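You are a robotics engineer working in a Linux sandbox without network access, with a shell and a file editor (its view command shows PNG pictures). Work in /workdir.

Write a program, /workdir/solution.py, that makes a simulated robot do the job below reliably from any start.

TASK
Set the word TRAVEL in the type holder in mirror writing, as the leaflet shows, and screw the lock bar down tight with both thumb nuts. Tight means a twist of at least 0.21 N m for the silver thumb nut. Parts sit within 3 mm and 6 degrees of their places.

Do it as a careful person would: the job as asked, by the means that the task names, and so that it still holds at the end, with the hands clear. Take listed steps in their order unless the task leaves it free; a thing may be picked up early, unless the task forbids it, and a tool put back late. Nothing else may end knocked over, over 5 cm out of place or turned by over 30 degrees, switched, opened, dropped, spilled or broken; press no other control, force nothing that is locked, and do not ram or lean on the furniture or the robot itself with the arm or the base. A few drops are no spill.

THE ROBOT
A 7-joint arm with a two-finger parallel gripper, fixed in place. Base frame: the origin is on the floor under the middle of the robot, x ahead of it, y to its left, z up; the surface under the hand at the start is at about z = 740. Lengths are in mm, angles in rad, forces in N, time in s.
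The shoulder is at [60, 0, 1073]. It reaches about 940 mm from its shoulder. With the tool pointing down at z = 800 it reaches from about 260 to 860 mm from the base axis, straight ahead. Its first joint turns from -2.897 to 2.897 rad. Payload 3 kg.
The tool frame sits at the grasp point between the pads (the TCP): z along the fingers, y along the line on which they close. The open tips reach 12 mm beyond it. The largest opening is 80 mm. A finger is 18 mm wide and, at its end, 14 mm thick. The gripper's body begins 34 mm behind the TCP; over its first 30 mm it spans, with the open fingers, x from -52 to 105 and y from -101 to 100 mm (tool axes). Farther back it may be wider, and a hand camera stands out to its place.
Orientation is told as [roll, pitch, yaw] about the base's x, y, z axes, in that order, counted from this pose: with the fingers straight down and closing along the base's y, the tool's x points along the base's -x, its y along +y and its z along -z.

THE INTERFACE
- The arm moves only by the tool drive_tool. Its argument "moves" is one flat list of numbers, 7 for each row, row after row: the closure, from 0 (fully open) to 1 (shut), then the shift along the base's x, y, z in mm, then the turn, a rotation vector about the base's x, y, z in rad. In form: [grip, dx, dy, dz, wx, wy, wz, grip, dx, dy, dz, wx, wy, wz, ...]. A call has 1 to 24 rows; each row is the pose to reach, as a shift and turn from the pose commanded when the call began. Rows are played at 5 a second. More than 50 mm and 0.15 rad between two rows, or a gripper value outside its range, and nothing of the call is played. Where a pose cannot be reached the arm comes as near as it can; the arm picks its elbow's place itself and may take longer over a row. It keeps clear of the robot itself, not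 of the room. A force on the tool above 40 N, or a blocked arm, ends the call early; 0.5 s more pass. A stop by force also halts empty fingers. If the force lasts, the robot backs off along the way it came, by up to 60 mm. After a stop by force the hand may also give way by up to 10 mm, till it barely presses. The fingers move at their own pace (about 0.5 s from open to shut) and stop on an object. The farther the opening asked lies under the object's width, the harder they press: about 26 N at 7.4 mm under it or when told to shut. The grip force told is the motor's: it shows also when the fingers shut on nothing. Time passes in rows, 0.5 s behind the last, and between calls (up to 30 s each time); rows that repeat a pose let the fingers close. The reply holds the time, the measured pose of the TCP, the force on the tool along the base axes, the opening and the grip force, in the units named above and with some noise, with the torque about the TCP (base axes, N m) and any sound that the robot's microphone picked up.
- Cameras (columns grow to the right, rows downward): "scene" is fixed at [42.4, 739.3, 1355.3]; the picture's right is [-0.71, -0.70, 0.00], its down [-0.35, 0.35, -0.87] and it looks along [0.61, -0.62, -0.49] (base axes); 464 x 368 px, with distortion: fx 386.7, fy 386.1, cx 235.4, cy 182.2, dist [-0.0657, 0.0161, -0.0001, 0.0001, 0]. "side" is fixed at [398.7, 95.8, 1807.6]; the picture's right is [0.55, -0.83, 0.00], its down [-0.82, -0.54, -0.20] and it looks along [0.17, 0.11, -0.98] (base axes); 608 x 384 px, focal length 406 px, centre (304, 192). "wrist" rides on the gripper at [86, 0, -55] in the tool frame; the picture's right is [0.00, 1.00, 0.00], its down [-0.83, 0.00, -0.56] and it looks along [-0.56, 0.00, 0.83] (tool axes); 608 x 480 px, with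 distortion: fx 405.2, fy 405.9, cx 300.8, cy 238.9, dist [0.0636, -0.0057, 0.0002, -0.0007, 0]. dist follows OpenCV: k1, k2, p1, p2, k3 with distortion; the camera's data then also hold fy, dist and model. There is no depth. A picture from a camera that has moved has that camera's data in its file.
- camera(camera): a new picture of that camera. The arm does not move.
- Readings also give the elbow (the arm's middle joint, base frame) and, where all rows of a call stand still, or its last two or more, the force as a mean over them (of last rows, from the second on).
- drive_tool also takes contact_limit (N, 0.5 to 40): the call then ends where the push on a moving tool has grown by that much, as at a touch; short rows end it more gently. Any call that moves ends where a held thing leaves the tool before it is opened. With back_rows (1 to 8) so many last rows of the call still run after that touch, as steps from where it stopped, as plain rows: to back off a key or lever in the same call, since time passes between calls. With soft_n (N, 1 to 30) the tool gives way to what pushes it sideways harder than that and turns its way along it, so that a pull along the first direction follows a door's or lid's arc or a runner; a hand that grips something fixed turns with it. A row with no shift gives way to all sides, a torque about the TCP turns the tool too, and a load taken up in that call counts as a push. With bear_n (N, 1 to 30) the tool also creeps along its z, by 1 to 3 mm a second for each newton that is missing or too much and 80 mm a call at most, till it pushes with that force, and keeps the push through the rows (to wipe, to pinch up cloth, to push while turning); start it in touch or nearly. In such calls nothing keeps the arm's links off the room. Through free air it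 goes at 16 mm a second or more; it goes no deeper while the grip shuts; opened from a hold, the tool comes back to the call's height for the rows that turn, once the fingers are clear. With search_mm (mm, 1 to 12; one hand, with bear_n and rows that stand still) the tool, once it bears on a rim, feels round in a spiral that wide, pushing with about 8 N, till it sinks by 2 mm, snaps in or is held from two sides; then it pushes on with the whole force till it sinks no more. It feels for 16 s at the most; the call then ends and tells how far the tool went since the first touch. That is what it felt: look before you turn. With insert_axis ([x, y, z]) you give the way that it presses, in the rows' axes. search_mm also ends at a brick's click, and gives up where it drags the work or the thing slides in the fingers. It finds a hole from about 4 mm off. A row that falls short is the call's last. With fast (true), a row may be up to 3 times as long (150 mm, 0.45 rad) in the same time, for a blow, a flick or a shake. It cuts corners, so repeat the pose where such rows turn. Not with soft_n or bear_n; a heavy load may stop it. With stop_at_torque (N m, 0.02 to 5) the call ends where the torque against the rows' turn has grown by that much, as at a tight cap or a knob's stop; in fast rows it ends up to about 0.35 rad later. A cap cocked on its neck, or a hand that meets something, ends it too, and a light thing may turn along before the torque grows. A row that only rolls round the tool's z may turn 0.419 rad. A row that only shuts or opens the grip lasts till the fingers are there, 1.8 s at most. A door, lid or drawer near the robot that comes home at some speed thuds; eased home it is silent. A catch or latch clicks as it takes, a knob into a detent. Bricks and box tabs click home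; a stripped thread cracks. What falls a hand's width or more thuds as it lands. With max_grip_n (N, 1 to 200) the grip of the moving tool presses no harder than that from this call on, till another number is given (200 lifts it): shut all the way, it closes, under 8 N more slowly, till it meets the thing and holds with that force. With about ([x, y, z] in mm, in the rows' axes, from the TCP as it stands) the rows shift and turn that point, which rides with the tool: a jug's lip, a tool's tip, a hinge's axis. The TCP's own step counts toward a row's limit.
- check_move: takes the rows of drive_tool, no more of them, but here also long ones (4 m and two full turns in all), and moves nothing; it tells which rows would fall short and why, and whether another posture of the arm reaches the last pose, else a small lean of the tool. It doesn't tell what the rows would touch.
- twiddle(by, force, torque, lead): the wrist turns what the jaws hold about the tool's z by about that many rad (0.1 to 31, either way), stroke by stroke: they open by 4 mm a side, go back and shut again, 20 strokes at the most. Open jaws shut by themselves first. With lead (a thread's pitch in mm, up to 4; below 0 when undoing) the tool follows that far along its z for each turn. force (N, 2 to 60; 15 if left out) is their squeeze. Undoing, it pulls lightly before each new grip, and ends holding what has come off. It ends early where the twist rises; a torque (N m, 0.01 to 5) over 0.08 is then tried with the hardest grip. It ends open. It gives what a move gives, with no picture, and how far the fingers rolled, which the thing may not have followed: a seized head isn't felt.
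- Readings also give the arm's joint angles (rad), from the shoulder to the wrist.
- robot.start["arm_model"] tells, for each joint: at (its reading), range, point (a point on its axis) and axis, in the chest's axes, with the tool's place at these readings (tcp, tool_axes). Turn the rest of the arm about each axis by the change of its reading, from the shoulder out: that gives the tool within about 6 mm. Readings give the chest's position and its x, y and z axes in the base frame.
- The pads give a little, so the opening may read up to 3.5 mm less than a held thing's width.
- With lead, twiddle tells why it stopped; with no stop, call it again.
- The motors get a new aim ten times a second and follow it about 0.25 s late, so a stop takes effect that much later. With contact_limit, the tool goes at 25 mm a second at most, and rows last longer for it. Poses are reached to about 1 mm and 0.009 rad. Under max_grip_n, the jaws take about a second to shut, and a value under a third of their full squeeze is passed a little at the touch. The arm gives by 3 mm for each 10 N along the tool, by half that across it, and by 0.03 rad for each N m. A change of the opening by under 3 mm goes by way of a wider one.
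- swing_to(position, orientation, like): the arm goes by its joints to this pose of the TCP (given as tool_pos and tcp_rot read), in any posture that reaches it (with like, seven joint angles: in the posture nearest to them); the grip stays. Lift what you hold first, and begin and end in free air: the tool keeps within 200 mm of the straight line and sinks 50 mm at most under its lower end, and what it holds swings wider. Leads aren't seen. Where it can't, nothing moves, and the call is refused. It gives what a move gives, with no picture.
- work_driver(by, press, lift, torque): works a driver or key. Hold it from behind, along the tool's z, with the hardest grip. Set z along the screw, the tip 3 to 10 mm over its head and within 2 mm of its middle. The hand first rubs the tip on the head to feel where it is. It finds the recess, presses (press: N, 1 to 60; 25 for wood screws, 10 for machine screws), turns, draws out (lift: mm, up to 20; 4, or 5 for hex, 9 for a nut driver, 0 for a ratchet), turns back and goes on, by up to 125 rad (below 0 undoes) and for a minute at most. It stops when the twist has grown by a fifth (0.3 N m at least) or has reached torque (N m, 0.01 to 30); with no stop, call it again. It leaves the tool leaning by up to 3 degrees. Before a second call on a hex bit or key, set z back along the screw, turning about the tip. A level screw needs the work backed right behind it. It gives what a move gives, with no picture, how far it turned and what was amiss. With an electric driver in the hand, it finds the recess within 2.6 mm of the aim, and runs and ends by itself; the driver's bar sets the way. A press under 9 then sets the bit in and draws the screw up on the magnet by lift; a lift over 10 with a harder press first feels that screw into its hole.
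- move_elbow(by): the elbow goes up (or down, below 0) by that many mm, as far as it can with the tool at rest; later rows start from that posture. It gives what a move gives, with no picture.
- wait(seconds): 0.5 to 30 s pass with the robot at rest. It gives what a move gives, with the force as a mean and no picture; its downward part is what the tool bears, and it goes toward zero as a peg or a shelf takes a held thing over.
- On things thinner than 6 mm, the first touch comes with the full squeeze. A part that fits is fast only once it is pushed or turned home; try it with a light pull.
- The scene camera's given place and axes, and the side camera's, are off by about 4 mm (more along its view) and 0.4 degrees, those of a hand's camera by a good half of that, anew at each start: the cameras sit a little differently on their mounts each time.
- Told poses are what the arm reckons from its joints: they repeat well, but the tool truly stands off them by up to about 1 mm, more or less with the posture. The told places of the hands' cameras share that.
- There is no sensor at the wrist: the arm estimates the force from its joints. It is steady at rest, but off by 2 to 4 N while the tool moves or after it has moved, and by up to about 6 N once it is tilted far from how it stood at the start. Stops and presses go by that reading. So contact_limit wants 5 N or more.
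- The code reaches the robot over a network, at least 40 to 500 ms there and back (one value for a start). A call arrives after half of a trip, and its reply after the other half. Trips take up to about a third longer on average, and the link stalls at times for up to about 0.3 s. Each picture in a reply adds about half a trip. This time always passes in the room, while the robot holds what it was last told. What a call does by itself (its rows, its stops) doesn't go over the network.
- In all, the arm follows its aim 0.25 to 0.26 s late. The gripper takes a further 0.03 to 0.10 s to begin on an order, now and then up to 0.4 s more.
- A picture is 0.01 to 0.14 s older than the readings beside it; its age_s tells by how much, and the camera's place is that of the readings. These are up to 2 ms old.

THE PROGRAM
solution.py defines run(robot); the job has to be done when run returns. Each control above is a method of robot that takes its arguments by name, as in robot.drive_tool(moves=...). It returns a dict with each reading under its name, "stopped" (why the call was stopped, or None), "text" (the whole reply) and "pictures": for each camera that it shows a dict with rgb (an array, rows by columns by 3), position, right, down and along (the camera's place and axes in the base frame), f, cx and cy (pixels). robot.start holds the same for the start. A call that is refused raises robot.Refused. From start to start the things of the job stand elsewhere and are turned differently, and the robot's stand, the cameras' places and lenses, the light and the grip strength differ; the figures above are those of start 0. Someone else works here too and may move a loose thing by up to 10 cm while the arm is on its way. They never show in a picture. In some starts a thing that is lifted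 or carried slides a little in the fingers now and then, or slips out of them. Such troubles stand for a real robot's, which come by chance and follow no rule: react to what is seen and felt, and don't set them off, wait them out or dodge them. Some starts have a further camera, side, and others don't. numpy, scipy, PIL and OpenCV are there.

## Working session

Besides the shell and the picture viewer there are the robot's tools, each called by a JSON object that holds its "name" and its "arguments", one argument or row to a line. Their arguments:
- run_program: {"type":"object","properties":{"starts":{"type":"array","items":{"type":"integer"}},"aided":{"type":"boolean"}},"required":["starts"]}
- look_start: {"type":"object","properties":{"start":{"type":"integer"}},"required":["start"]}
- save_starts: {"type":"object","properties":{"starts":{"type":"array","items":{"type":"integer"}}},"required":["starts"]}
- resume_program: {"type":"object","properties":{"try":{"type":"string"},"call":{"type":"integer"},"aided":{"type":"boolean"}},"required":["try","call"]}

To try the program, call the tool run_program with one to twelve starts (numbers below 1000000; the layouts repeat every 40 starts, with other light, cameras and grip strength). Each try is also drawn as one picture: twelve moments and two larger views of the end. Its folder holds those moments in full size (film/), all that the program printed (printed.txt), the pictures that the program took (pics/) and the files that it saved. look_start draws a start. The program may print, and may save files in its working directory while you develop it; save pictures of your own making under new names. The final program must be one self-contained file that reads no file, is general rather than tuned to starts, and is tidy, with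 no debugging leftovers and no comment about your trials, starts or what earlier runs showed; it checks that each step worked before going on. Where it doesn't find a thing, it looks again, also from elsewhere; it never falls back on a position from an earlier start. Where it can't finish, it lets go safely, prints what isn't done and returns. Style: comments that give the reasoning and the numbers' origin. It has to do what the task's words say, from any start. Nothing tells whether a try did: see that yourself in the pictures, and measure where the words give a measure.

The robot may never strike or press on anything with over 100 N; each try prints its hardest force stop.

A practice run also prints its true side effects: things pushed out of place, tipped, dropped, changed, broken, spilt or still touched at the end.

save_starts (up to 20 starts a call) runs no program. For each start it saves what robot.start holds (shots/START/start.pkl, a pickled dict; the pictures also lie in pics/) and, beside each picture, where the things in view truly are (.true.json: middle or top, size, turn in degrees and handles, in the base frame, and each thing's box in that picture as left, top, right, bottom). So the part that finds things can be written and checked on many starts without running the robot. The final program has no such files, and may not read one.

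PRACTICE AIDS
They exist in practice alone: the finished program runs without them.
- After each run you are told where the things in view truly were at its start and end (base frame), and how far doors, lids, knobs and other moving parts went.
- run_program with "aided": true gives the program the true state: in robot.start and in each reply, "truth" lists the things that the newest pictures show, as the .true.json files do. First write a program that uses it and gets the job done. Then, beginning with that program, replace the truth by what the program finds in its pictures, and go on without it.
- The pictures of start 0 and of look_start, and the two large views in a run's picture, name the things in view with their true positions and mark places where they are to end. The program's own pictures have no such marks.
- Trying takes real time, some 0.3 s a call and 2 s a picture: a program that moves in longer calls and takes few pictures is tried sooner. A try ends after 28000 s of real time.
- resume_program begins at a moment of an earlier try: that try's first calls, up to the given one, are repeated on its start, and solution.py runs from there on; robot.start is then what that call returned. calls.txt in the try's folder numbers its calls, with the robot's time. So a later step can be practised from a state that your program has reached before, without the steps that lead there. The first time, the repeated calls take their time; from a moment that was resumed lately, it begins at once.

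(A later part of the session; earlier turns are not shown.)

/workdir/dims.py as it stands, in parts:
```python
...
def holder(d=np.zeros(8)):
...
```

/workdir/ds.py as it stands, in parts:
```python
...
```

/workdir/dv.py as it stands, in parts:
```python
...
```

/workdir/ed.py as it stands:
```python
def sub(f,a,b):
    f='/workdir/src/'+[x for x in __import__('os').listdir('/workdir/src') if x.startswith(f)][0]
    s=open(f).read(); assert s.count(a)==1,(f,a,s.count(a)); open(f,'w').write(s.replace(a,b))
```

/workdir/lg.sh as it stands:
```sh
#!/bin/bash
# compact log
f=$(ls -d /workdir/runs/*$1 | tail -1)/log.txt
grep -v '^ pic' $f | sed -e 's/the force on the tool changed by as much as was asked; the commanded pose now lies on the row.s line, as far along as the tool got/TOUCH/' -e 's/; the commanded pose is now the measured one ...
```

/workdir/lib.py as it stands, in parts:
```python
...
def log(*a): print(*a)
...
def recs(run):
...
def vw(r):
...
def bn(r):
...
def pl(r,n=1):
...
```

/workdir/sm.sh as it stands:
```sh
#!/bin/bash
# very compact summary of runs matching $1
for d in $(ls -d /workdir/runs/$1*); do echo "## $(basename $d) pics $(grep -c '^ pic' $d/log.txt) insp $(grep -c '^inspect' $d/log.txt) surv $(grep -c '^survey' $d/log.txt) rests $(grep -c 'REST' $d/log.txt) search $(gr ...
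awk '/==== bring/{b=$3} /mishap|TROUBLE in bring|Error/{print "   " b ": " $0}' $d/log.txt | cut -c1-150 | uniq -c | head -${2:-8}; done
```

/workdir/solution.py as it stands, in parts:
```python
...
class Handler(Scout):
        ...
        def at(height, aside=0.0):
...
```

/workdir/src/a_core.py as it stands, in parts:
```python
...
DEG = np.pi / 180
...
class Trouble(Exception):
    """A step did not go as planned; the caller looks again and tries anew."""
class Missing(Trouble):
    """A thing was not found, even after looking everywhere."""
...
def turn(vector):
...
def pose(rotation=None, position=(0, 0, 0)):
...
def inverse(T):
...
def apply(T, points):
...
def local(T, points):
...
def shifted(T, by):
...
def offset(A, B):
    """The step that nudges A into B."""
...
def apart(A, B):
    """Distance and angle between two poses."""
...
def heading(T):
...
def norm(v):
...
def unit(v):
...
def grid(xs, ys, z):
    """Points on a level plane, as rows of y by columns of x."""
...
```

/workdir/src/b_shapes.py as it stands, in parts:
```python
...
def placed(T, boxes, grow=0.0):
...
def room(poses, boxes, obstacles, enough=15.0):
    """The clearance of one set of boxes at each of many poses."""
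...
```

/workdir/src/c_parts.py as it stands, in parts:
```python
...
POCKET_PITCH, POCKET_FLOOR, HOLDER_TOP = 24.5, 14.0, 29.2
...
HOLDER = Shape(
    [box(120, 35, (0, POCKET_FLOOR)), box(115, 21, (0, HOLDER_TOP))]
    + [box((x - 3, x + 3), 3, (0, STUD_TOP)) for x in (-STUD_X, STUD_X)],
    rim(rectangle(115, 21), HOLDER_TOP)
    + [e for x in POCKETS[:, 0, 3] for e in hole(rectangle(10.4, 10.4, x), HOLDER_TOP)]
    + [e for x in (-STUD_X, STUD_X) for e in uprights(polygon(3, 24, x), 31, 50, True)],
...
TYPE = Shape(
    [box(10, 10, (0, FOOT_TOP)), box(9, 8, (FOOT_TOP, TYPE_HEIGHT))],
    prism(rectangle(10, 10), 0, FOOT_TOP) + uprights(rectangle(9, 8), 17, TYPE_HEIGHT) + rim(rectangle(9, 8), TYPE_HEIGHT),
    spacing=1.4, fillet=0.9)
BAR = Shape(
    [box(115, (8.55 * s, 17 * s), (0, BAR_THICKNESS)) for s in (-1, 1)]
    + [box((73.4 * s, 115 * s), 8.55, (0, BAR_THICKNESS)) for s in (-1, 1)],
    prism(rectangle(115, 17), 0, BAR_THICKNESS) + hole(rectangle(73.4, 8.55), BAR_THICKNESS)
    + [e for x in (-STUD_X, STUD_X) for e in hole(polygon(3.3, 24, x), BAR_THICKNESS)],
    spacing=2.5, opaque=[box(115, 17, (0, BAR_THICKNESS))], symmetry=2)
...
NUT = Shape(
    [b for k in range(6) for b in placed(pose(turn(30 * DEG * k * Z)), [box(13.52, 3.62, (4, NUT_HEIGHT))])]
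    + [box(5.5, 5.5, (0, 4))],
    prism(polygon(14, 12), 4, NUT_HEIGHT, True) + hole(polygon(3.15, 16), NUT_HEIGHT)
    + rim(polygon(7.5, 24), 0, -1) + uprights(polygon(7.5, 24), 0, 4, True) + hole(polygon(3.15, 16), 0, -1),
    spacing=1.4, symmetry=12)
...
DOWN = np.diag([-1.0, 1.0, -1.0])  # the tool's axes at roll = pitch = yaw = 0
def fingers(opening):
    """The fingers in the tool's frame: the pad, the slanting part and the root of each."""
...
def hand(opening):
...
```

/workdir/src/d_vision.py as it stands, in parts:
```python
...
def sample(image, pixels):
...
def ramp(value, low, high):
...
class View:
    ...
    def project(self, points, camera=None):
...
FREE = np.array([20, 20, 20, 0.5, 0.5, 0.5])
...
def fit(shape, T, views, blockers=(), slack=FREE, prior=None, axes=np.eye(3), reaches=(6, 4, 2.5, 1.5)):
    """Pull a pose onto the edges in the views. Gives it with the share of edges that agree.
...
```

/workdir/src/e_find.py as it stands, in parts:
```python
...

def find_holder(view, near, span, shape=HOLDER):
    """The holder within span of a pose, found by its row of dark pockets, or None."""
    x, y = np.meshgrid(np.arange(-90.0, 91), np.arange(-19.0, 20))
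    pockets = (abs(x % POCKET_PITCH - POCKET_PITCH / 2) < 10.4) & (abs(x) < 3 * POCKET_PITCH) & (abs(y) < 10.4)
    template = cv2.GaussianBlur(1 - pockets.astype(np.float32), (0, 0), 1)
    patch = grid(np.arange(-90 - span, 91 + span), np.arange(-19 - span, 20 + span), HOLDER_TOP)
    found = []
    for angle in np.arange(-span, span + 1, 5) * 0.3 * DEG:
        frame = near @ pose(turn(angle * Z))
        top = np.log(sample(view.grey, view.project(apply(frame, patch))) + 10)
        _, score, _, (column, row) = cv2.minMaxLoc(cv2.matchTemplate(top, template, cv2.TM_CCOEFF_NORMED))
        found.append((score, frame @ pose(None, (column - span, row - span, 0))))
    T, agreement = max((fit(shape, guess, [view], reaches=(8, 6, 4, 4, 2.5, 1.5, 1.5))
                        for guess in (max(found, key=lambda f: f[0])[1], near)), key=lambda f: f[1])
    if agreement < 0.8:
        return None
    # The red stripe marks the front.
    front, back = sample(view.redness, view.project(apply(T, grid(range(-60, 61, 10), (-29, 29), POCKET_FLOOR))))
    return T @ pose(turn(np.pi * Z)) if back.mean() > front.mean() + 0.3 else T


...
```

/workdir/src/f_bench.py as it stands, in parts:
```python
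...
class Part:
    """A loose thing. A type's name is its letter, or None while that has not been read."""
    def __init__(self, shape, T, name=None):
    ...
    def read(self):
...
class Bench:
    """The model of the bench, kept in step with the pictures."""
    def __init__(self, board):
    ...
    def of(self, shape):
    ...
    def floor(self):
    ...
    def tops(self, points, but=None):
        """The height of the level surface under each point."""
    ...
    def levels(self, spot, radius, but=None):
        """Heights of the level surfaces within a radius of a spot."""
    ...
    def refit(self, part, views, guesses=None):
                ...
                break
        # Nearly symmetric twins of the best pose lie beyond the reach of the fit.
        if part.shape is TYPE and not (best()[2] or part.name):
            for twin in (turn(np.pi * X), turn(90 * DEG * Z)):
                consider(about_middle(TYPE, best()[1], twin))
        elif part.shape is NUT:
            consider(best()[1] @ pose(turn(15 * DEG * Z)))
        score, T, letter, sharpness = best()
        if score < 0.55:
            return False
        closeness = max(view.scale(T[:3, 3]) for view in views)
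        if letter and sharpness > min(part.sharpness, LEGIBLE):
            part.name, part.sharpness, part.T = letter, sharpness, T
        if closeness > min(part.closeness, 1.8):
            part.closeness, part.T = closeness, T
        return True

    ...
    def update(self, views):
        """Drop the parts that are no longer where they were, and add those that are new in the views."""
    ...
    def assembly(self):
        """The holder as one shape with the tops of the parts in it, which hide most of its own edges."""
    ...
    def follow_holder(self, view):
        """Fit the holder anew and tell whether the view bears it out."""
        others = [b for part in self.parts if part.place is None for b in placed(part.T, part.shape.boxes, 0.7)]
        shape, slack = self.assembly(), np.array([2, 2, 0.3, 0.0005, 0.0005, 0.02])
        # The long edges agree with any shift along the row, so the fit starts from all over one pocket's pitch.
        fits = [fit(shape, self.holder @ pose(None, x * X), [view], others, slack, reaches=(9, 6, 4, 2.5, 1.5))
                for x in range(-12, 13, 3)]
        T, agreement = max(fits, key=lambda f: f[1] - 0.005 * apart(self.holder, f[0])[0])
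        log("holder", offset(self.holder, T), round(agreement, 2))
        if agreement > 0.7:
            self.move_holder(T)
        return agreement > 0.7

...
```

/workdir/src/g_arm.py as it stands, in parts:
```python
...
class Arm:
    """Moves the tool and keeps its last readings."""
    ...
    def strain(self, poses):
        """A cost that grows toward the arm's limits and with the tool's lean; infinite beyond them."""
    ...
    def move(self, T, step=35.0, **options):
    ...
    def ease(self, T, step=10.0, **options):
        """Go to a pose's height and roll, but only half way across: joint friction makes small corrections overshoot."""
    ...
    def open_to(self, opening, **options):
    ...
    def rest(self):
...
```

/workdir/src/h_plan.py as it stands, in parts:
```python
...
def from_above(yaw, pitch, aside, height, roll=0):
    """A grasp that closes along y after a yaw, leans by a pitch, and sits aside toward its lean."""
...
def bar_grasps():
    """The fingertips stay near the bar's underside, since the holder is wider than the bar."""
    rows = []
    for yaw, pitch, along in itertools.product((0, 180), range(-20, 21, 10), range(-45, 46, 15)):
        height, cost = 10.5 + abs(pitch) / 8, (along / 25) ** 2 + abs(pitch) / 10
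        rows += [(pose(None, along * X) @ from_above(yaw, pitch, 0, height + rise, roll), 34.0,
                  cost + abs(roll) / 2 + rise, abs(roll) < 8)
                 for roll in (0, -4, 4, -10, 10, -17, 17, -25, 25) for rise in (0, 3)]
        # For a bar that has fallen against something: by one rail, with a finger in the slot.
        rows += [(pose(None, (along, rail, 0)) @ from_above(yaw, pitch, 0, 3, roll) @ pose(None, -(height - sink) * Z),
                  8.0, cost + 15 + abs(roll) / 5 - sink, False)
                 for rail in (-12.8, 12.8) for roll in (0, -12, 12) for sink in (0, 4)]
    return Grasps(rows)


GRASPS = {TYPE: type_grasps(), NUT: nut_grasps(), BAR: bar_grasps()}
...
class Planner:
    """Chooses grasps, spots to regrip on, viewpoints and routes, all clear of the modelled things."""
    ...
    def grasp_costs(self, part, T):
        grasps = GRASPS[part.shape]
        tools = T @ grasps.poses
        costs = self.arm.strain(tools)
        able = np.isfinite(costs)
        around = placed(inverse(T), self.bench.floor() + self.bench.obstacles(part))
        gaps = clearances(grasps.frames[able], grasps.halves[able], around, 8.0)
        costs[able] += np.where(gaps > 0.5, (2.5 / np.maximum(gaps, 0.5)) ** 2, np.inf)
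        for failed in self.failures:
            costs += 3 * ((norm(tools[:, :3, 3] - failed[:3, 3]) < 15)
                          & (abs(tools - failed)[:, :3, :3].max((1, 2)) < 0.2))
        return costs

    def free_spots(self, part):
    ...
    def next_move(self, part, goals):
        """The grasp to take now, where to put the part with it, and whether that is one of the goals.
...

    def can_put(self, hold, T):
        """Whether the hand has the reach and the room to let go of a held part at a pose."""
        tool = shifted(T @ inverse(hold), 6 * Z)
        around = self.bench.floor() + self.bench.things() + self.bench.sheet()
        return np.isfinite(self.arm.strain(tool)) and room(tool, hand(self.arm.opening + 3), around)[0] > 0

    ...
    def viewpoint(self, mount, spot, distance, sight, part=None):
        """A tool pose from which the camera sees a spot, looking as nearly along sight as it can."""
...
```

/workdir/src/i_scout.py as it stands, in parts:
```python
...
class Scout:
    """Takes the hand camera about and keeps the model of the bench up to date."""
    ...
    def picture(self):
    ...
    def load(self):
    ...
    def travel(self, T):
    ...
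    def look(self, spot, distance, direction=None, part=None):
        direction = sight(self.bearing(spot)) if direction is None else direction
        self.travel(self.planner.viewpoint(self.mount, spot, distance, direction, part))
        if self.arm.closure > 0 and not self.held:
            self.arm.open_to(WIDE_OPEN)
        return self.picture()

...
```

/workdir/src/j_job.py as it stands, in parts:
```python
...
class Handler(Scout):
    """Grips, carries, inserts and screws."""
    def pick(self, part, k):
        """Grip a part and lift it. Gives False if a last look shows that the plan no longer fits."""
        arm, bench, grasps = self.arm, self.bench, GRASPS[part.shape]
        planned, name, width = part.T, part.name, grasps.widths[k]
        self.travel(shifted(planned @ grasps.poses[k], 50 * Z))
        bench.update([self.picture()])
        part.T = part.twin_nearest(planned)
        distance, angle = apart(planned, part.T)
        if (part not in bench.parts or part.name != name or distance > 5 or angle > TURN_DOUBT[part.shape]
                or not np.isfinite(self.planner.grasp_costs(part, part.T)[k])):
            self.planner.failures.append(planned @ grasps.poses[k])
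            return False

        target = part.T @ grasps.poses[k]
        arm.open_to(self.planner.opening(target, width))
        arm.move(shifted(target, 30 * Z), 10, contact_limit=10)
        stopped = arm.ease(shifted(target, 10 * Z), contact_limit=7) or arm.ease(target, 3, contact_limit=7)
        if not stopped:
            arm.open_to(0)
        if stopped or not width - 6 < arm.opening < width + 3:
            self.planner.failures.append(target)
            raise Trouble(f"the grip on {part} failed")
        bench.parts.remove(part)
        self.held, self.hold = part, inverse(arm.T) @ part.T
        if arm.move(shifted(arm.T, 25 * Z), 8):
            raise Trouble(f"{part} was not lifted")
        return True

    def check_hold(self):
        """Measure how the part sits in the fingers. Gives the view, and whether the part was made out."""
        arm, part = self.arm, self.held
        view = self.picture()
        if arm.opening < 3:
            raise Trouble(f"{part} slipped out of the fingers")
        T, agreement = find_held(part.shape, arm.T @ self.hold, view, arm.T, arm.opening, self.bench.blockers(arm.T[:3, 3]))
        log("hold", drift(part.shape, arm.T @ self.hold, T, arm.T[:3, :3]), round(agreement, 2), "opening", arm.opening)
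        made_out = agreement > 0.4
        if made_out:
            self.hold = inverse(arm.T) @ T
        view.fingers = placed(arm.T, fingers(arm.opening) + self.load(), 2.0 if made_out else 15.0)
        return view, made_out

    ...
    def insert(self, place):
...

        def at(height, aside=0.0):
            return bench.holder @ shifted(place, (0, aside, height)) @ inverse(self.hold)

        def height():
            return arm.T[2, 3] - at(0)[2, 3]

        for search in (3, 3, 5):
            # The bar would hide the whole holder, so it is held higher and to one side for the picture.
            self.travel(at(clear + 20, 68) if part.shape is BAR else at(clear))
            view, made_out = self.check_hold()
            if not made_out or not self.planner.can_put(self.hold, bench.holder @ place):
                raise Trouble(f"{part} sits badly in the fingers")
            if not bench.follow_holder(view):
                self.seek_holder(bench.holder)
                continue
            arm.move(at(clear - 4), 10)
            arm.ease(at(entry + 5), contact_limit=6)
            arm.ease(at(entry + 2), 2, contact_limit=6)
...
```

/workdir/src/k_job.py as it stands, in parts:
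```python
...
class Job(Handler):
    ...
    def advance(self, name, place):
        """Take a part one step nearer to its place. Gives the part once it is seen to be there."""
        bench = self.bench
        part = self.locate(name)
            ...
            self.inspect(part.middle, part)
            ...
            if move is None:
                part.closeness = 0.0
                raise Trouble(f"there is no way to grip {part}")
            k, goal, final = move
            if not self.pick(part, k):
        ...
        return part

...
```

```bash
cd /workdir
cat > q.py <<'E'
from ed import sub
sub('f_','''        if score < 0.55:
            return False
''','''        # Glare washes edges out, so less is asked of a known part that lies in it.
        glare = np.mean([sample(view.glare.astype(np.float32), view.project(apply(T, part.shape.skin))) for view in views])
        if score < 0.55 - 0.3 * glare * (guesses is None):
            return False
''')
sub('h_','''        # For a bar that has fallen against something: by one rail, with a finger in the slot.
        rows += [(pose(None, (along, rail, 0)) @ from_above(yaw, pitch, 0, 3, roll) @ pose(None, -(height - sink) * Z),
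                  8.0, cost + 15 + abs(roll) / 5 - sink, False)
                 for rail in (-12.8, 12.8) for roll in (0, -12, 12) for sink in (0, 4)]
''','')
sub('h_','''    def can_put(''','''    def next_push(self, part):
        """Where the shut fingers start and end to slide a part that cannot be gripped into the open, or None."""
        bench, obstacles = self.bench, self.bench.obstacles(part)
        points = apply(part.T, part.shape.skin)
        along = part.T[:3, abs(part.T[2, :3]).argmin() * (part.shape is not BAR)]
        ways = [turn(quarter * 90 * DEG * Z) @ unit(along * (1, 1, 0)) for quarter in range(4)]
        touching = min(room(part.T, part.shape.boxes, obstacles)[0], 3) - 2
        options = []
        for way, length in itertools.product(ways, (40, 80, 120, 160, 200)):
            steps = np.arange(0, length + 1, 10.0)[:, None] * way
            slid = [shifted(part.T, step) for step in steps]
            gaps = room(slid, part.shape.boxes, obstacles)
            if gaps.min() < touching or np.ptp(bench.tops(part.middle + steps[[0, -1]], part)) > 1:
                continue
            after = min(30, (self.grasp_costs(part, slid[-1]) + GRASPS[part.shape].costs).min())
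            behind = part.middle + way * (((points - part.middle) @ way).min() - 4)
            for quarter, aside in itertools.product(range(4), (0, -8, 8)):
                # Shut fingers are 18 by 28 mm; their tips skim 2.5 mm over the surface.
                spot = behind - way * (14 if quarter % 2 else 9) + aside * np.cross(Z, way)
                axes = turn((np.arctan2(way[1], way[0]) + quarter * 90 * DEG) * Z) @ DOWN
                start = pose(axes, np.r_[spot[:2], bench.levels(part.middle, 15, part).min() + 14.5])
                tools = np.array([shifted(start, step) for step in steps])
                if room(tools, hand(0), bench.floor() + obstacles).min() > 1:
                    cost = after + length / 40 + abs(aside) / 4 + self.arm.strain(tools).max() + self.mistrust(start)
                    options.append((cost, start, tools[-1]))
        cost, *ends = min(options, key=lambda option: option[0], default=(np.inf,))
        return ends if np.isfinite(cost) else None

    def can_put(''')
sub('h_','''        for failed in self.failures:
            costs += 3 * ((norm(tools[:, :3, 3] - failed[:3, 3]) < 15)
                          & (abs(tools - failed)[:, :3, :3].max((1, 2)) < 0.2))
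        return costs
''','''        return costs + self.mistrust(tools)

    def mistrust(self, tools):
        """A cost for tool poses like those that have gone wrong, so that the next try is a different one."""
        return sum(3 * (norm((tools - failed)[..., :3, 3]) < 15) * (abs(tools - failed)[..., :3, :3].max((-1, -2)) < 0.2)
                   for failed in self.failures)
''')
sub('j_','''    def check_hold(''','''    def push(self, part):
        """Slide a part that cannot be gripped where it lies into the open."""
        arm, ends = self.arm, self.planner.next_push(part)
        part.closeness = 0.0
        if ends is None:
            raise Trouble(f"there is no way to grip {part}")
        start, end = ends
        log("push", start[:3, 3], end[:3, 3])
        self.planner.failures.append(start)
        self.travel(shifted(start, 50 * Z))
        arm.open_to(1)
        if not (arm.move(shifted(start, 15 * Z), 10, contact_limit=7) or arm.ease(start, 3, contact_limit=7)):
            arm.move(end, 5, contact_limit=9)
        part.T = shifted(part.T, (arm.T - start)[:3, 3] * (1, 1, 0))
        arm.move(shifted(arm.T, 3 * unit((start - end)[:3, 3])))
        arm.move(shifted(arm.T, 50 * Z), 10)

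    def check_hold(''')
sub('k_','''                part.closeness = 0.0
                raise Trouble(f"there is no way to grip {part}")
''','''                return self.push(part)
''')
sub('j_','''            # The bar would hide the whole holder, so it is held higher and to one side for the picture.
            self.travel(at(clear + 20, 68) if part.shape is BAR else at(clear))
''','''            self.travel(at(clear))
''')
sub('j_','''        def at(height, aside=0.0):
            return bench.holder @ shifted(place, (0, aside, height)) @ inverse(self.hold)''','''        def at(height):
            return bench.holder @ shifted(place, height * Z) @ inverse(self.hold)''')
sub('j_','''        view.fingers = placed(arm.T, fingers(arm.opening) + self.load(), 2.0 if made_out else 15.0)''','''        view.fingers = placed(arm.T, fingers(arm.opening), 2.0) + placed(arm.T, self.load(), 1.2 if made_out else 15.0)''')
sub('j_','''        self.travel(shifted(planned @ grasps.poses[k], 50 * Z))
        bench.update([self.picture()])''','''        bench.update([self.view_from(shifted(planned @ grasps.poses[k], 50 * Z))])''')
sub('i_','''        self.travel(self.planner.viewpoint(self.mount, spot, distance, direction, part))
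        if self.arm''','''        return self.view_from(self.planner.viewpoint(self.mount, spot, distance, direction, part))

    def view_from(self, T):
        self.travel(T)
        if self.arm''')
E
python3 q.py; cat > q2.py <<'E'
from lib import *
r=recs('020_start0')[72]; a,b,P=pl(r,0); p=b.of(BAR)[0]
for T in [p.T]+[b.holder@pose(turn(yw*DEG*Z),(x,y,0)) for x,y,yw in ((0,68,0),(10,58,3),(0,-90,10),(0,160,0))]+[b.holder@pose(turn(24*DEG*X),(0,78,7))]:
    p.T=T; t=time.process_time(); m=P.next_move(p,[b.holder@pose(None,HOLDER_TOP*Z)@w for w in BAR.twins]); e=P.next_push(p)
    print(local(b.holder,p.middle),m and m[2],e and [local(b.holder,x[:3,3]) for x in e],'%.1fs'%(time.process_time()-t))
E
python3 q2.py; grep -n "bring bar" -B3 runs/018_start6/log.txt | head -3;  grep "pic 4[456] " runs/018_start6/log.txt
```

```text
[  0.16 -63.46   2.47] None [array([133.15, -62.72,  14.7 ]), array([ 13.15, -63.38,  14.63])] 1.2s
[ 0. 68.  3.] None [array([-133.01,   68.01,   14.46]), array([-13.01,  68.01,  14.54])] 1.3s
[10. 58.  3.] None [array([-122.83,   51.05,   14.48]), array([-2.99, 57.33, 14.55])] 1.4s
[  0. -90.   3.] False [array([-129.59, -120.97,    4.57]), array([ -90.2 , -114.03,    4.59])] 4.5s
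[  0. 160.   3.] None [array([132.99, 160.01,  14.58]), array([ 92.99, 160.01,  14.55])] 0.7s
[ 0.   76.78  9.74] None [array([-133.01,   76.78,   14.46]), array([-13.01,  76.78,  14.53])] 0.8s
141- in_place type V [-0.059 -0.127 -0.442  0.002  0.     0.002] 0.65 ('V', np.float64(1.8157922980694203))
142- in_place type E [-0.397 -0.117 -0.392  0.002 -0.001 -0.002] 0.7 ('E', np.float64(1.7869682111192464))
143- in_place type L [-0.536 -0.378  0.461 -0.    -0.003 -0.007] 0.6 ('L', np.float64(1.728660009327828))
 pic 44 #226
 pic 45 #230
 pic 46 #233
```

```bash
cd /workdir && python3 - <<'E'
from ed import sub
sub('h_',"along = part.T[:3, abs(part.T[2, :3]).argmin() * (part.shape is not BAR)]","along = part.T[:3, abs(part.T[2, :3]).argmin()]")
E
cat > src/t_x1.py <<'E'


DROPS = [(0, 0, 62), (0, 100, 64), (0, 78, 64), (0, 45, 64), (3, 14, 64)]
_ins = Handler.insert
def _insert(self, place):
    if self.held.shape is BAR and DROPS:
        d = DROPS.pop(0); log('#### DROP', d)
        self.travel(self.bench.holder @ pose(place[:3, :3], d) @ inverse(self.hold))
        if d[1] == 0: self.bench.follow_holder(self.check_hold()[0])
        self.arm.open_to(60); self.held = None
        raise Trouble('test drop')
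    return _ins(self, place)
Handler.insert = _insert
_per = Job.persist
Job.persist = lambda self, step, tries: _per(self, step, 30)
def _f(self, x): raise Missing('end of test')
Job.fasten = _f
E
./build.sh dev x1
```

```text
2015 solution.py
```

{"name": "resume_program", "arguments": {
  "try": "018_start6",
  "call": 229,
  "aided": true
}}

```text
start 6: the program ran to its end; ended at 439 s after 0 calls; force stops 0; side effects: none; picture: runs/021_start6/film.png
truly, at the start (base frame, mm): brass letter v type middle [496.0, -47.0, 759.0], turned -84.0 degrees; brass letter e type middle [551.0, 62.0, 769.0], turned 156.0 degrees; brass letter t type middle [493.0, 186.0, 759.0], turned 120.0 degrees; brass letter a type middle [547.0, -286.0, 769.0], turned -84.0 degrees; brass letter l type middle [497.0, -190.0, 759.0], turned 45.0 degrees; brass letter r type middle [787.0, 41.0, 769.0], turned 121.0 degrees; lock bar middle [725.0, 20.0, 765.0], turned -90.0 degrees; silver thumb nut middle [537.0, 302.0, 757.0], turned -48.0 degrees; silver thumb nut middle [758.0, -133.0, 757.0], turned 122.0 degrees; brass letter f type middle [655.0, -170.0, 769.0], turned -90.0 degrees; type holder middle [615.0, 20.0, 776.0], turned -90.0 degrees; green project board middle [655.0, 20.0, 751.0], turned -90.0 degrees
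truly, at the end (base frame, mm): brass letter v type middle [615.0, 32.0, 783.0], turned -90.0 degrees; brass letter e type middle [615.0, 56.0, 783.0], turned -90.0 degrees; brass letter t type middle [615.0, -41.0, 783.0], turned -90.0 degrees; brass letter a type middle [615.0, 7.0, 783.0], turned -91.0 degrees; brass letter l type middle [615.0, 81.0, 783.0], turned -90.0 degrees; brass letter r type middle [615.0, -17.0, 783.0], turned -90.0 degrees; lock bar middle [725.0, 20.0, 765.0], turned -90.0 degrees; silver thumb nut middle [537.0, 302.0, 757.0], turned -48.0 degrees; silver thumb nut middle [758.0, -133.0, 757.0], turned 122.0 degrees; type holder middle [615.0, 20.0, 776.0], turned -90.0 degrees; green project board middle [655.0, 20.0, 751.0], turned -90.0 degrees; brass letter f type middle [655.0, -170.0, 769.0], turned -90.0 degrees; brass letter k type middle [585.0, 270.0, 769.0], turned -90.0 degrees; journal title leaflet middle [927.0, 18.0, 873.0], turned -91.0 degrees
^^^^^^^^^
  File "solution.py", line 1926, in run
    job = Job(robot)
  File "solution.py", line 1836, in __init__
    super().__init__(robot)
    ~~~~~~~~~~~~~~~~^^^^^^^
  File "solution.py", line 1489, in __init__
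    self.mount = inverse(self.arm.T) @ told_pose(robot.start["pictures"]["wrist"])
                                                 ~~~~~~~~~~~~~~~~~~~~~~~^^^^^^^^^
KeyError: 'wrist'
```

```bash
cd /workdir && python3 - <<'E'
from ed import sub
sub('t_dev',"    def __init__(s, r): s._r = r; s.start = r.start; s.Refused = r.Refused; s.n = 0\n","""    def __init__(s, r):
        s._r = r; s.start = r.start; s.Refused = r.Refused; s.n = 0
        if 'scene' not in r.start['pictures']:
            a = Arm(r); a.move(shifted(a.T, (1000 - a.T[2, 3]) * Z))
            s.start = {**r.start, **a.rest(), 'pictures': {c: r.camera(camera=c)['pictures'][c] for c in ('scene', 'wrist')}}
""")
E
./build.sh dev x1
```

```text
2019 solution.py
```

{"name": "resume_program", "arguments": {
  "try": "018_start6",
  "call": 229,
  "aided": true
}}

```text
start 6: the program ran to its end; ended at 468 s after 21 calls; force stops 0; side effects: none; picture: runs/022_start6/film.png
truly, at the start (base frame, mm): brass letter v type middle [496.0, -47.0, 759.0], turned -84.0 degrees; brass letter e type middle [551.0, 62.0, 769.0], turned 156.0 degrees; brass letter t type middle [493.0, 186.0, 759.0], turned 120.0 degrees; brass letter a type middle [547.0, -286.0, 769.0], turned -84.0 degrees; brass letter l type middle [497.0, -190.0, 759.0], turned 45.0 degrees; brass letter r type middle [787.0, 41.0, 769.0], turned 121.0 degrees; lock bar middle [725.0, 20.0, 765.0], turned -90.0 degrees; silver thumb nut middle [537.0, 302.0, 757.0], turned -48.0 degrees; silver thumb nut middle [758.0, -133.0, 757.0], turned 122.0 degrees; brass letter f type middle [655.0, -170.0, 769.0], turned -90.0 degrees; type holder middle [615.0, 20.0, 776.0], turned -90.0 degrees; green project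 board middle [655.0, 20.0, 751.0], turned -90.0 degrees
truly, at the end (base frame, mm): brass letter v type middle [615.0, 32.0, 783.0], turned -90.0 degrees; brass letter e type middle [615.0, 56.0, 783.0], turned -90.0 degrees; brass letter t type middle [615.0, -41.0, 783.0], turned -90.0 degrees; brass letter a type middle [615.0, 7.0, 783.0], turned -91.0 degrees; brass letter l type middle [615.0, 81.0, 783.0], turned -90.0 degrees; brass letter r type middle [615.0, -17.0, 783.0], turned -90.0 degrees; lock bar middle [725.0, 20.0, 765.0], turned -90.0 degrees; silver thumb nut middle [537.0, 302.0, 757.0], turned -48.0 degrees; silver thumb nut middle [758.0, -133.0, 757.0], turned 122.0 degrees; brass letter f type middle [655.0, -170.0, 769.0], turned -90.0 degrees; type holder middle [615.0, 20.0, 776.0], turned -90.0 degrees; green project board middle [655.0, 20.0, 751.0], turned -90.0 degrees; journal title leaflet middle [927.0, 18.0, 873.0], turned -91.0 degrees
Stopped, since the type holder was not found. Not done: type T, type R, type A, type V, type E, type L, the lock bar, 2 of the thumb nuts.
```

```bash
cd /workdir && ./sm.sh 022; ./lg.sh 022_start6 170 | sed -n '/bring bar/,$p' | grep -v '^inspect' | head -70
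```

```text
## 022_start6 pics 5 insp 0 surv 0 rests 0 search 0 strokes 0 cpu 5.138
```

```bash
cd /workdir && cat > q.py <<'E'
from ed import sub
s=open('src/e_find.py').read()
a=s.index('def find_holder'); b=s.index('    # The red stripe marks the front.')
s=s[:a]+'''def fit_holder(shape, near, view, blockers=(), slack=FREE):
    """The long edges agree with any shift along the row, so the fit starts from all over one pocket's pitch."""
    fits = [fit(shape, near @ pose(None, x * X), [view], blockers, slack, reaches=(9, 6, 4, 4, 2.5, 1.5))
            for x in range(-12, 13, 3)]
    return max(fits, key=lambda f: f[1] - 0.004 * apart(near, f[0])[0])


def find_holder(view, near, span, shape=HOLDER, slack=FREE):
    """The holder within span of a pose, found by its row of dark pockets or its red stripe, or None."""
    x, y = np.meshgrid(np.arange(-130.0, 131), np.arange(-40.0, 20))
    pockets = (abs(x % POCKET_PITCH - POCKET_PITCH / 2) < 10.4) & (abs(x) < 3 * POCKET_PITCH) & (abs(y) < 10.4)
    stripe = (abs(x) < 118) & (abs(y + 29) < 4.5)
    guesses = [near]
    for image, z, pattern, window in ((-np.log(view.grey + 10), HOLDER_TOP, pockets, np.s_[21:, 40:-40]),
                                      (ramp(view.redness, 0.3, 0.9), POCKET_FLOOR, stripe, np.s_[:19, :])):
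        template = cv2.GaussianBlur(pattern.astype(np.float32), (0, 0), 1)[window]
        patch = grid(*[np.arange(v[window].min() - span, v[window].max() + span + 1) for v in (x, y)], z)
        found = []
        for angle in np.arange(-span, span + 1, 5) * 0.3 * DEG:
            frame = near @ pose(turn(angle * Z))
            scores = cv2.matchTemplate(sample(image, view.project(apply(frame, patch))), template, cv2.TM_CCOEFF)
            found += [(scores[row, column], frame @ pose(None, (column - span, row - span, 0)))
                      for row, column in enumerate(scores.argmax(1))]
        for _ in range(3):  # the bar's rails look much like the stripe
            guesses.append(max(found, key=lambda f: f[0])[1])
            found = [f for f in found if abs(local(guesses[-1], f[1][:3, 3])[1]) > 8]
    T, agreement = max((fit_holder(shape, guess, view, slack=slack) for guess in guesses), key=lambda f: f[1])
    if agreement < 0.8:
        return None
'''+s[b:]
open('src/e_find.py','w').write(s)
sub('f_','''        shape, slack = self.assembly(), np.array([2, 2, 0.3, 0.0005, 0.0005, 0.02])
        # The long edges agree with any shift along the row, so the fit starts from all over one pocket's pitch.
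        fits = [fit(shape, self.holder @ pose(None, x * X), [view], others, slack, reaches=(9, 6, 4, 2.5, 1.5))
                for x in range(-12, 13, 3)]
        T, agreement = max(fits, key=lambda f: f[1] - 0.005 * apart(self.holder, f[0])[0])
''','''        T, agreement = fit_holder(self.assembly(), self.holder, view, others, np.array([2, 2, 0.3, 0.0005, 0.0005, 0.02]))
''')
E
python3 q.py; cat > q2.py <<'E'
from lib import *
rnd=np.random.default_rng(0)
for run,ids in (('020_start0',(0,1,2,3,4,65,70)),('020_start3',(0,1,2,3,4,-1)),('020_start25',(0,1,2,3,4,-1)),('020_start5',(0,1,2,3,4,-1)),('018_start1',(0,1,2,3,4,-1))):
    R=recs(run); o=[]
    for i in ids:
        r=R[i]; v=vw(r); b=bn(R[13] if 0<=i<13 else r); first=i in (1,2,3,4)
        near=b.holder if first else b.holder@pose(turn(rnd.uniform(-.3,.3)*Z),(*rnd.uniform(-70,70,2),0))
        t=time.process_time(); T=find_holder(v,near,20 if first else 110,HOLDER if first else b.assembly())
        o.append((i,len(b.assembled),None if T is None else offset(b.holder,T)[:3].round(1).tolist(),round(time.process_time()-t,1)))
    print(run,o)
E
python3 q2.py
```

```text
020_start0 [(0, 0, [-2.2, -0.0, 0.5], 3.5), (1, 0, [-0.9, 2.3, 0.0], 2.0), (2, 0, [-2.3, 0.6, 0.4], 1.9), (3, 0, [-2.0, 0.4, 0.8], 1.9), (4, 0, [-0.6, -2.3, 0.8], 2.0), (65, 6, [0.4, 0.9, -1.0], 3.7), (70, 6, [0.4, 0.4, -0.0], 3.7)]
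020_start3 [(0, 0, [-1.4, 6.5, -5.4], 3.1), (1, 0, [5.6, 3.3, -5.4], 2.0), (2, 0, [-1.6, 2.8, -8.0], 2.1), (3, 0, [-1.5, 6.2, -5.7], 2.4), (4, 0, [-6.2, -1.6, -5.6], 2.4), (-1, 9, [0.5, 0.7, 0.2], 5.9)]
020_start25 [(0, 0, [2.1, -2.2, 0.9], 3.8), (1, 0, [-1.5, -1.8, 1.3], 2.4), (2, 0, [1.4, -1.1, 1.6], 2.3), (3, 0, [1.2, -1.8, 0.9], 2.5), (4, 0, [1.8, 1.1, 1.3], 2.4), (-1, 9, None, 5.9)]
020_start5 [(0, 0, [-0.7, -2.4, -3.8], 3.6), (1, 0, [-2.0, 0.8, -3.9], 2.4), (2, 0, [-0.9, -3.4, -2.4], 2.4), (3, 0, [-1.1, -0.9, -3.8], 2.4), (4, 0, [1.9, -1.0, -4.0], 2.5), (-1, 9, None, 6.2)]
018_start1 [(0, 0, [2.1, 0.9, 1.3], 3.7), (1, 0, [0.5, -1.8, 1.4], 2.4), (2, 0, [1.8, 0.7, 1.2], 2.4), (3, 0, [2.1, -0.3, 1.2], 2.4), (4, 0, [0.0, 2.1, 1.4], 2.4), (-1, 9, [0.4, 0.6, -0.2], 5.9)]
```

```bash
cd /workdir && cat > q.py <<'E'
from ed import sub
sub('e_','def find_holder(view, near, span, shape=HOLDER, slack=FREE):','def find_holder(view, near, span, shape=HOLDER):')
sub('e_','''(fit_holder(shape, guess, view, slack=slack) for guess in guesses), key=lambda f: f[1])
    if agreement < 0.8:''','''(fit_holder(shape, guess, view) for guess in guesses), key=lambda f: f[1])
    if agreement < 0.75:''')
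sub('a_','''def tilt(T):''','''def levelled(T):
    return pose(turn(heading(T) * Z), T[:3, 3])


def tilt(T):''')
sub('e_','level = pose(turn(heading(holders[0]) * Z), holders[0][:3, 3])','level = levelled(holders[0])')
sub('f_','''        T, agreement = fit_holder(self.assembly(), self.holder, view, others, np.array([2, 2, 0.3, 0.0005, 0.0005, 0.02]))
''','''        slack = np.array([2, 2, 0.3, 0.0005, 0.0005, 0.02])
        T, agreement = fit_holder(self.assembly(), levelled(self.holder), view, others, slack)
''')
E
python3 q.py; cat > mkstate.py <<'E'
# mkstate.py RUN PIC -> src/t_state.py : Job starts with that run's bench model (for resume tests)
from lib import *
import base64
r=recs(sys.argv[1])[int(sys.argv[2])]
open('src/t_state.py','w').write('''

import base64
_S = pickle.loads(base64.b64decode(%r))
def _fb(self):
    s = _S['bench']; b = self.bench = Bench(s['board']); b.holder = s['holder']; b.leaflet = s['leaflet']
    SH = [TYPE, NUT, BAR]; b.doubts = [(SH[k], d) for k, d in s['doubts']]
    for k, d in s['parts']:
        p = Part(SH[k], d['T']); vars(p).update(d); b.parts.append(p)
    self.correction = _S['corr']; self.planner = Planner(self.arm, b)
    self.survey = lambda **k: self.__dict__.pop('survey')
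Scout.find_bench = _fb
''' % base64.b64encode(pickle.dumps(dict(bench=r['bench'],corr=r['corr']))))
E
python3 mkstate.py 018_start6 45; ./build.sh dev state x1
```

```text
2045 solution.py
```

{"name": "resume_program", "arguments": {
  "try": "018_start6",
  "call": 229,
  "aided": true
}}

```text
start 6: the program ran to its end; ended at 1129 s after 353 calls; force stops 0; side effects: none; picture: runs/023_start6/film.png
truly, at the start (base frame, mm): brass letter v type middle [496.0, -47.0, 759.0], turned -84.0 degrees; brass letter e type middle [551.0, 62.0, 769.0], turned 156.0 degrees; brass letter t type middle [493.0, 186.0, 759.0], turned 120.0 degrees; brass letter a type middle [547.0, -286.0, 769.0], turned -84.0 degrees; brass letter l type middle [497.0, -190.0, 759.0], turned 45.0 degrees; brass letter r type middle [787.0, 41.0, 769.0], turned 121.0 degrees; lock bar middle [725.0, 20.0, 765.0], turned -90.0 degrees; silver thumb nut middle [537.0, 302.0, 757.0], turned -48.0 degrees; silver thumb nut middle [758.0, -133.0, 757.0], turned 122.0 degrees; brass letter f type middle [655.0, -170.0, 769.0], turned -90.0 degrees; type holder middle [615.0, 20.0, 776.0], turned -90.0 degrees; green project board middle [655.0, 20.0, 751.0], turned -90.0 degrees
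truly, at the end (base frame, mm): brass letter v type middle [615.0, 32.0, 783.0], turned -90.0 degrees; brass letter e type middle [615.0, 56.0, 783.0], turned -91.0 degrees; brass letter t type middle [615.0, -41.0, 783.0], turned -90.0 degrees; brass letter a type middle [615.0, 7.0, 783.0], turned -91.0 degrees; brass letter l type middle [615.0, 81.0, 783.0], turned -90.0 degrees; brass letter r type middle [615.0, -17.0, 783.0], turned -90.0 degrees; lock bar middle [661.0, -105.0, 767.0], turned 94.0 degrees; silver thumb nut middle [537.0, 302.0, 757.0], turned -48.0 degrees; silver thumb nut middle [758.0, -133.0, 757.0], turned 122.0 degrees; brass letter f type middle [654.0, -231.0, 769.0], turned -92.0 degrees; type holder middle [615.0, 20.0, 776.0], turned -90.0 degrees; green project board middle [655.0, 20.0, 751.0], turned -90.0 degrees; journal title leaflet middle [927.0, 18.0, 873.0], turned -91.0 degrees; brass letter k type middle [585.0, 270.0, 769.0], turned -90.0 degrees
Stopped, since bar was not found. Not done: the lock bar, 2 of the thumb nuts.
```

```bash
cd /workdir && ./sm.sh 023; ./lg.sh 023_start6 150 | sed -n '/bring bar/,$p' | grep -v '^inspect' | sed 's/doubts.*//' | head -70
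```

```text
## 023_start6 pics 81 insp 15 surv 3 rests 1 search 0 strokes 0 cpu 93.06
      5    bar: mishap: test drop
      1    bar: mishap: the grip on the bar failed
==== bring bar
plan 0.2s bar@[724.5 18.8 763.8] t0 y90 s0.0 k 937 final at [ 0. 0. 13.5] lean 0->0 cost 0.4 [584.007 0.643 1.599]
 update [1] 0.2s ['bar@[724.5 18.9 764.4] t0 y90 s0.0'] ['-nut@[ 757.2 -133.3 756.9] t0 y-85 s0.0'] 
#### DROP (0, 0, 62)
hold [-0.341 0.35 -0.093 -0.002 0.002 -0.001] 0.66 opening 33.0
holder [ 0.524 -0.227 -0.171 -0. -0. -0.002] 0.89
mishap: test drop
 update [3, 4] 4.1s ['+bar@[568.3 18.4 760.5] t30 y-90 s0.0', '+nut@[ 757.2 -134.3 756.9] t0 y11 s0.0'] [] 
 update [5, 6] 0.1s ['bar@[568.5 18.4 760.1] t31 y-90 s0.0'] [] 
plan NONE bar@[568.5 18.4 760.1] t31 y-90 s0.0
push [ 568.491 -114.642 764.3 ] [568.537 5.358 764.3 ]
 update [7, 8] 3.2s ['+bar@[561. 132.8 752.1] t0 y90 s0.0'] ['-bar@[568.5 138.2 760.1] t31 y-90 s0.0'] 
plan 0.2s bar@[561. 132.8 752.1] t0 y90 s0.0 k 595 final at [30. 0. 16.] lean 20->20 cost 7.0 [476.168 0.556 -1.097]
 update [9] 0.1s ['bar@[560.8 132.7 752.4] t0 y90 s0.0'] [] 
#### DROP (0, 100, 64)
mishap: test drop
 update [10, 11] 5.2s ['nut@[ 757.1 -134.3 756.9] t0 y16 s0.0', '+bar@[713.2 16. 764.2] t0 y-90 s0.0'] [] 
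plan 0.2s bar@[713.2 16. 764.2] t0 y-90 s0.0 k 307 final at [ 0. 0. 13.5] lean 0->0 cost 0.3 [572.701 0.617 1.594]
 update [12] 0.3s ['bar@[712.9 16.4 764.4] t0 y-90 s0.0'] ['-nut@[ 757.1 -134.3 756.9] t0 y16 s0.0'] 
#### DROP (0, 78, 64)
mishap: test drop
 update [13, 14] 4.4s ['+bar@[692. 16.6 758.7] t24 y-89 s0.0', '+nut@[ 756.8 -134. 757. ] t0 y-150 s0.0'] [] 
 update [15, 16] 0.3s ['bar@[692.4 16.4 758.4] t26 y-89 s0.0'] [] 
plan NONE bar@[692.4 16.4 758.4] t26 y-89 s0.0
push [690.077 149.418 764.3 ] [692.159 29.436 764.3 ]
 update [17, 18] 3.4s ['F@[ 654.5 -170.9 768.5] t0 y-91 s3.1', 'nut@[ 757.5 -134.2 756.6] t0 y-161 s0.0', '+bar@[690.9 -99.7 752.1] t0 y90 s0.0'] ['-b
plan 0.2s bar@[690.9 -99.7 752.1] t0 y90 s0.0 k 37 final at [-15. 0. 16.] lean 20->20 cost 9.5 [578.906 0.712 -1.901]
 update [19] 0.4s ['F@[ 654.6 -171. 768.7] t0 y-88 s4.1', 'nut@[ 756.8 -134.8 756.7] t0 y-163 s0.0', 'bar@[690.5 -99.8 752. ] t0 y90 s0.0'] [] 
#### DROP (0, 45, 64)
mishap: test drop
 update [20, 21] 3.4s ['+bar@[660.2 18. 760.4] t30 y90 s0.0'] [] 
 update [22, 23] 0.3s ['bar@[660.7 18.2 759.6] t30 y90 s0.0'] [] 
plan NONE bar@[660.7 18.2 759.6] t30 y90 s0.0
push [ 660.754 -114.871 764.3 ] [660.719 5.129 764.3 ]
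 update [24, 25] 3.1s ['+bar@[667.5 132.9 752.3] t0 y90 s0.0'] ['-bar@[661.2 138.6 759.6] t30 y90 s0.0'] 
plan 0.2s bar@[667.5 132.9 752.3] t0 y90 s0.0 k 343 final at [30. 0. 13.5] lean 0->0 cost 6.3 [550.819 0.548 -1.307]
 update [26] 0.1s ['bar@[667.4 133. 752.2] t0 y90 s0.0'] [] 
#### DROP (3, 14, 64)
mishap: test drop
 update [27, 28] 1.1s ['+bar@[654.4 9.6 754.7] t8 y90 s0.0'] [] 
 update [29, 30] 2.2s ['+bar@[655.9 10.4 758.2] t25 y90 s0.0'] ['-nut@[ 756.8 -134.8 756.7] t0 y-163 s0.0', '-bar@[654.4 9.6 754.7] t8 y90 s0.0'] doub
plan NONE bar@[655.9 10.4 758.2] t25 y90 s0.0
push [664.681 143.409 764.3 ] [663.979 23.411 764.3 ]
 update [31, 32] 4.0s ['+bar@[ 660.9 -133.8 760. ] t30 y90 s0.0', '+F@[ 654.4 -231.9 767.7] t3 y-89 s1.0', '+nut@[ 756.9 -134.3 756.9] t0 y-11 s0.0'] 
plan 3.8s bar@[ 660.9 -133.8 760. ] t30 y90 s0.0 k 392 REST [ 544. -281. 754.] t15 at [-45. 0. 11.75] lean 10->14 cost 2.2 [558.472 0.612 -1.862]
 update [33] 0.1s ['bar@[ 660.5 -133.6 760.1] t30 y90 s0.0'] [] 
mishap: the grip on the bar failed
 update [34, 35] 1.6s ['F@[ 653.8 -231.9 768.6] t0 y-90 s1.5'] ['-bar@[ 660.5 -133.6 760.1] t30 y90 s0.0'] 
 update [36, 37] 1.7s ['nut@[ 757.4 -134.4 756.4] t0 y-13 s0.0'] [] 
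 update [38, 39] 2.0s ['nut@[ 757.3 -134.2 756.6] t0 y-13 s0.0'] [] 
survey
 update [40, 41, 42, 43, 44, 45, 46, 47] 4.5s ['F@[ 653.8 -232.2 768.9] t0 y-93 s1.8', '+nut@[536.7 300.8 756.5] t0 y148 s0.0'] [] 
 update [48, 49] 2.6s ['F@[ 653.6 -231.8 768.7] t0 y-89 s1.8'] [] 
survey
 update [50, 51, 52, 53, 54, 55, 56, 57, 58, 59, 60, 61, 62, 63, 64] 1.7s ['K@[584.8 268.7 768.5] t0 y-90 s1.3', 'F@[ 653.8 -232.1 768.5] t0 y-92 s2.0
 update [65, 66] 0.1s [] [] 
survey
 update [67, 68, 69, 70, 71, 72, 73, 74] 4.9s ['K@[584.8 268.8 768.2] t0 y-90 s1.9', 'F@[ 653.8 -232.4 768.5] t0 y-92 s1.6', 'nut@[ 757.4 -134.3 756.9
 update [75, 76] 0.2s [] [] 
 update [77, 78] 1.8s [] [] 
 update [79, 80] 1.8s ['nut@[ 756.9 -134.5 756.8] t0 y16 s0.0'] [] 
TROUBLE in locate bar was not found
END cpu 93.062940303
```

```bash
cd /workdir && python3 dv.py 023_start6:1:nut 023_start6:31:bar 020_start5:36:nut 023_start6:35:bar; cat runs/020*/log.txt | grep -o "('N', [-0-9, ]*)" | sort | uniq -c | sort -rn | head -8
```

```text
023_start6:1:nut [ 0.04 -0.35 -0.03  0.   -0.    0.14] 0.89 cover [1.] plaus True eye z 879.0 hole False red False
023_start6:31:bar [ 0.84 -3.97 -0.1   0.    0.   -0.  ] 0.34 cover [1.] plaus True eye z 896.0 hole False red True
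020_start5:36:nut [-1.15  0.34 -0.03 -0.    0.    0.01] 0.93 cover [1.] plaus True eye z 894.0 hole False red False
023_start6:35:bar [-0.17  1.1  -0.02 -0.    0.    0.01] 0.25 cover [1.] plaus True eye z 949.0 hole False red True
     15 ('N', 579, -70, 765)
      6 ('N', 825, 97, 754)
      5 ('N', 504, 279, 749)
      4 ('N', 557, 10, 752)
      3 ('N', 629, -376, 755)
      1 ('N', 743, 238, 764)
      1 ('N', 651, -285, 765)
      1 ('N', 582, -113, 765)
```

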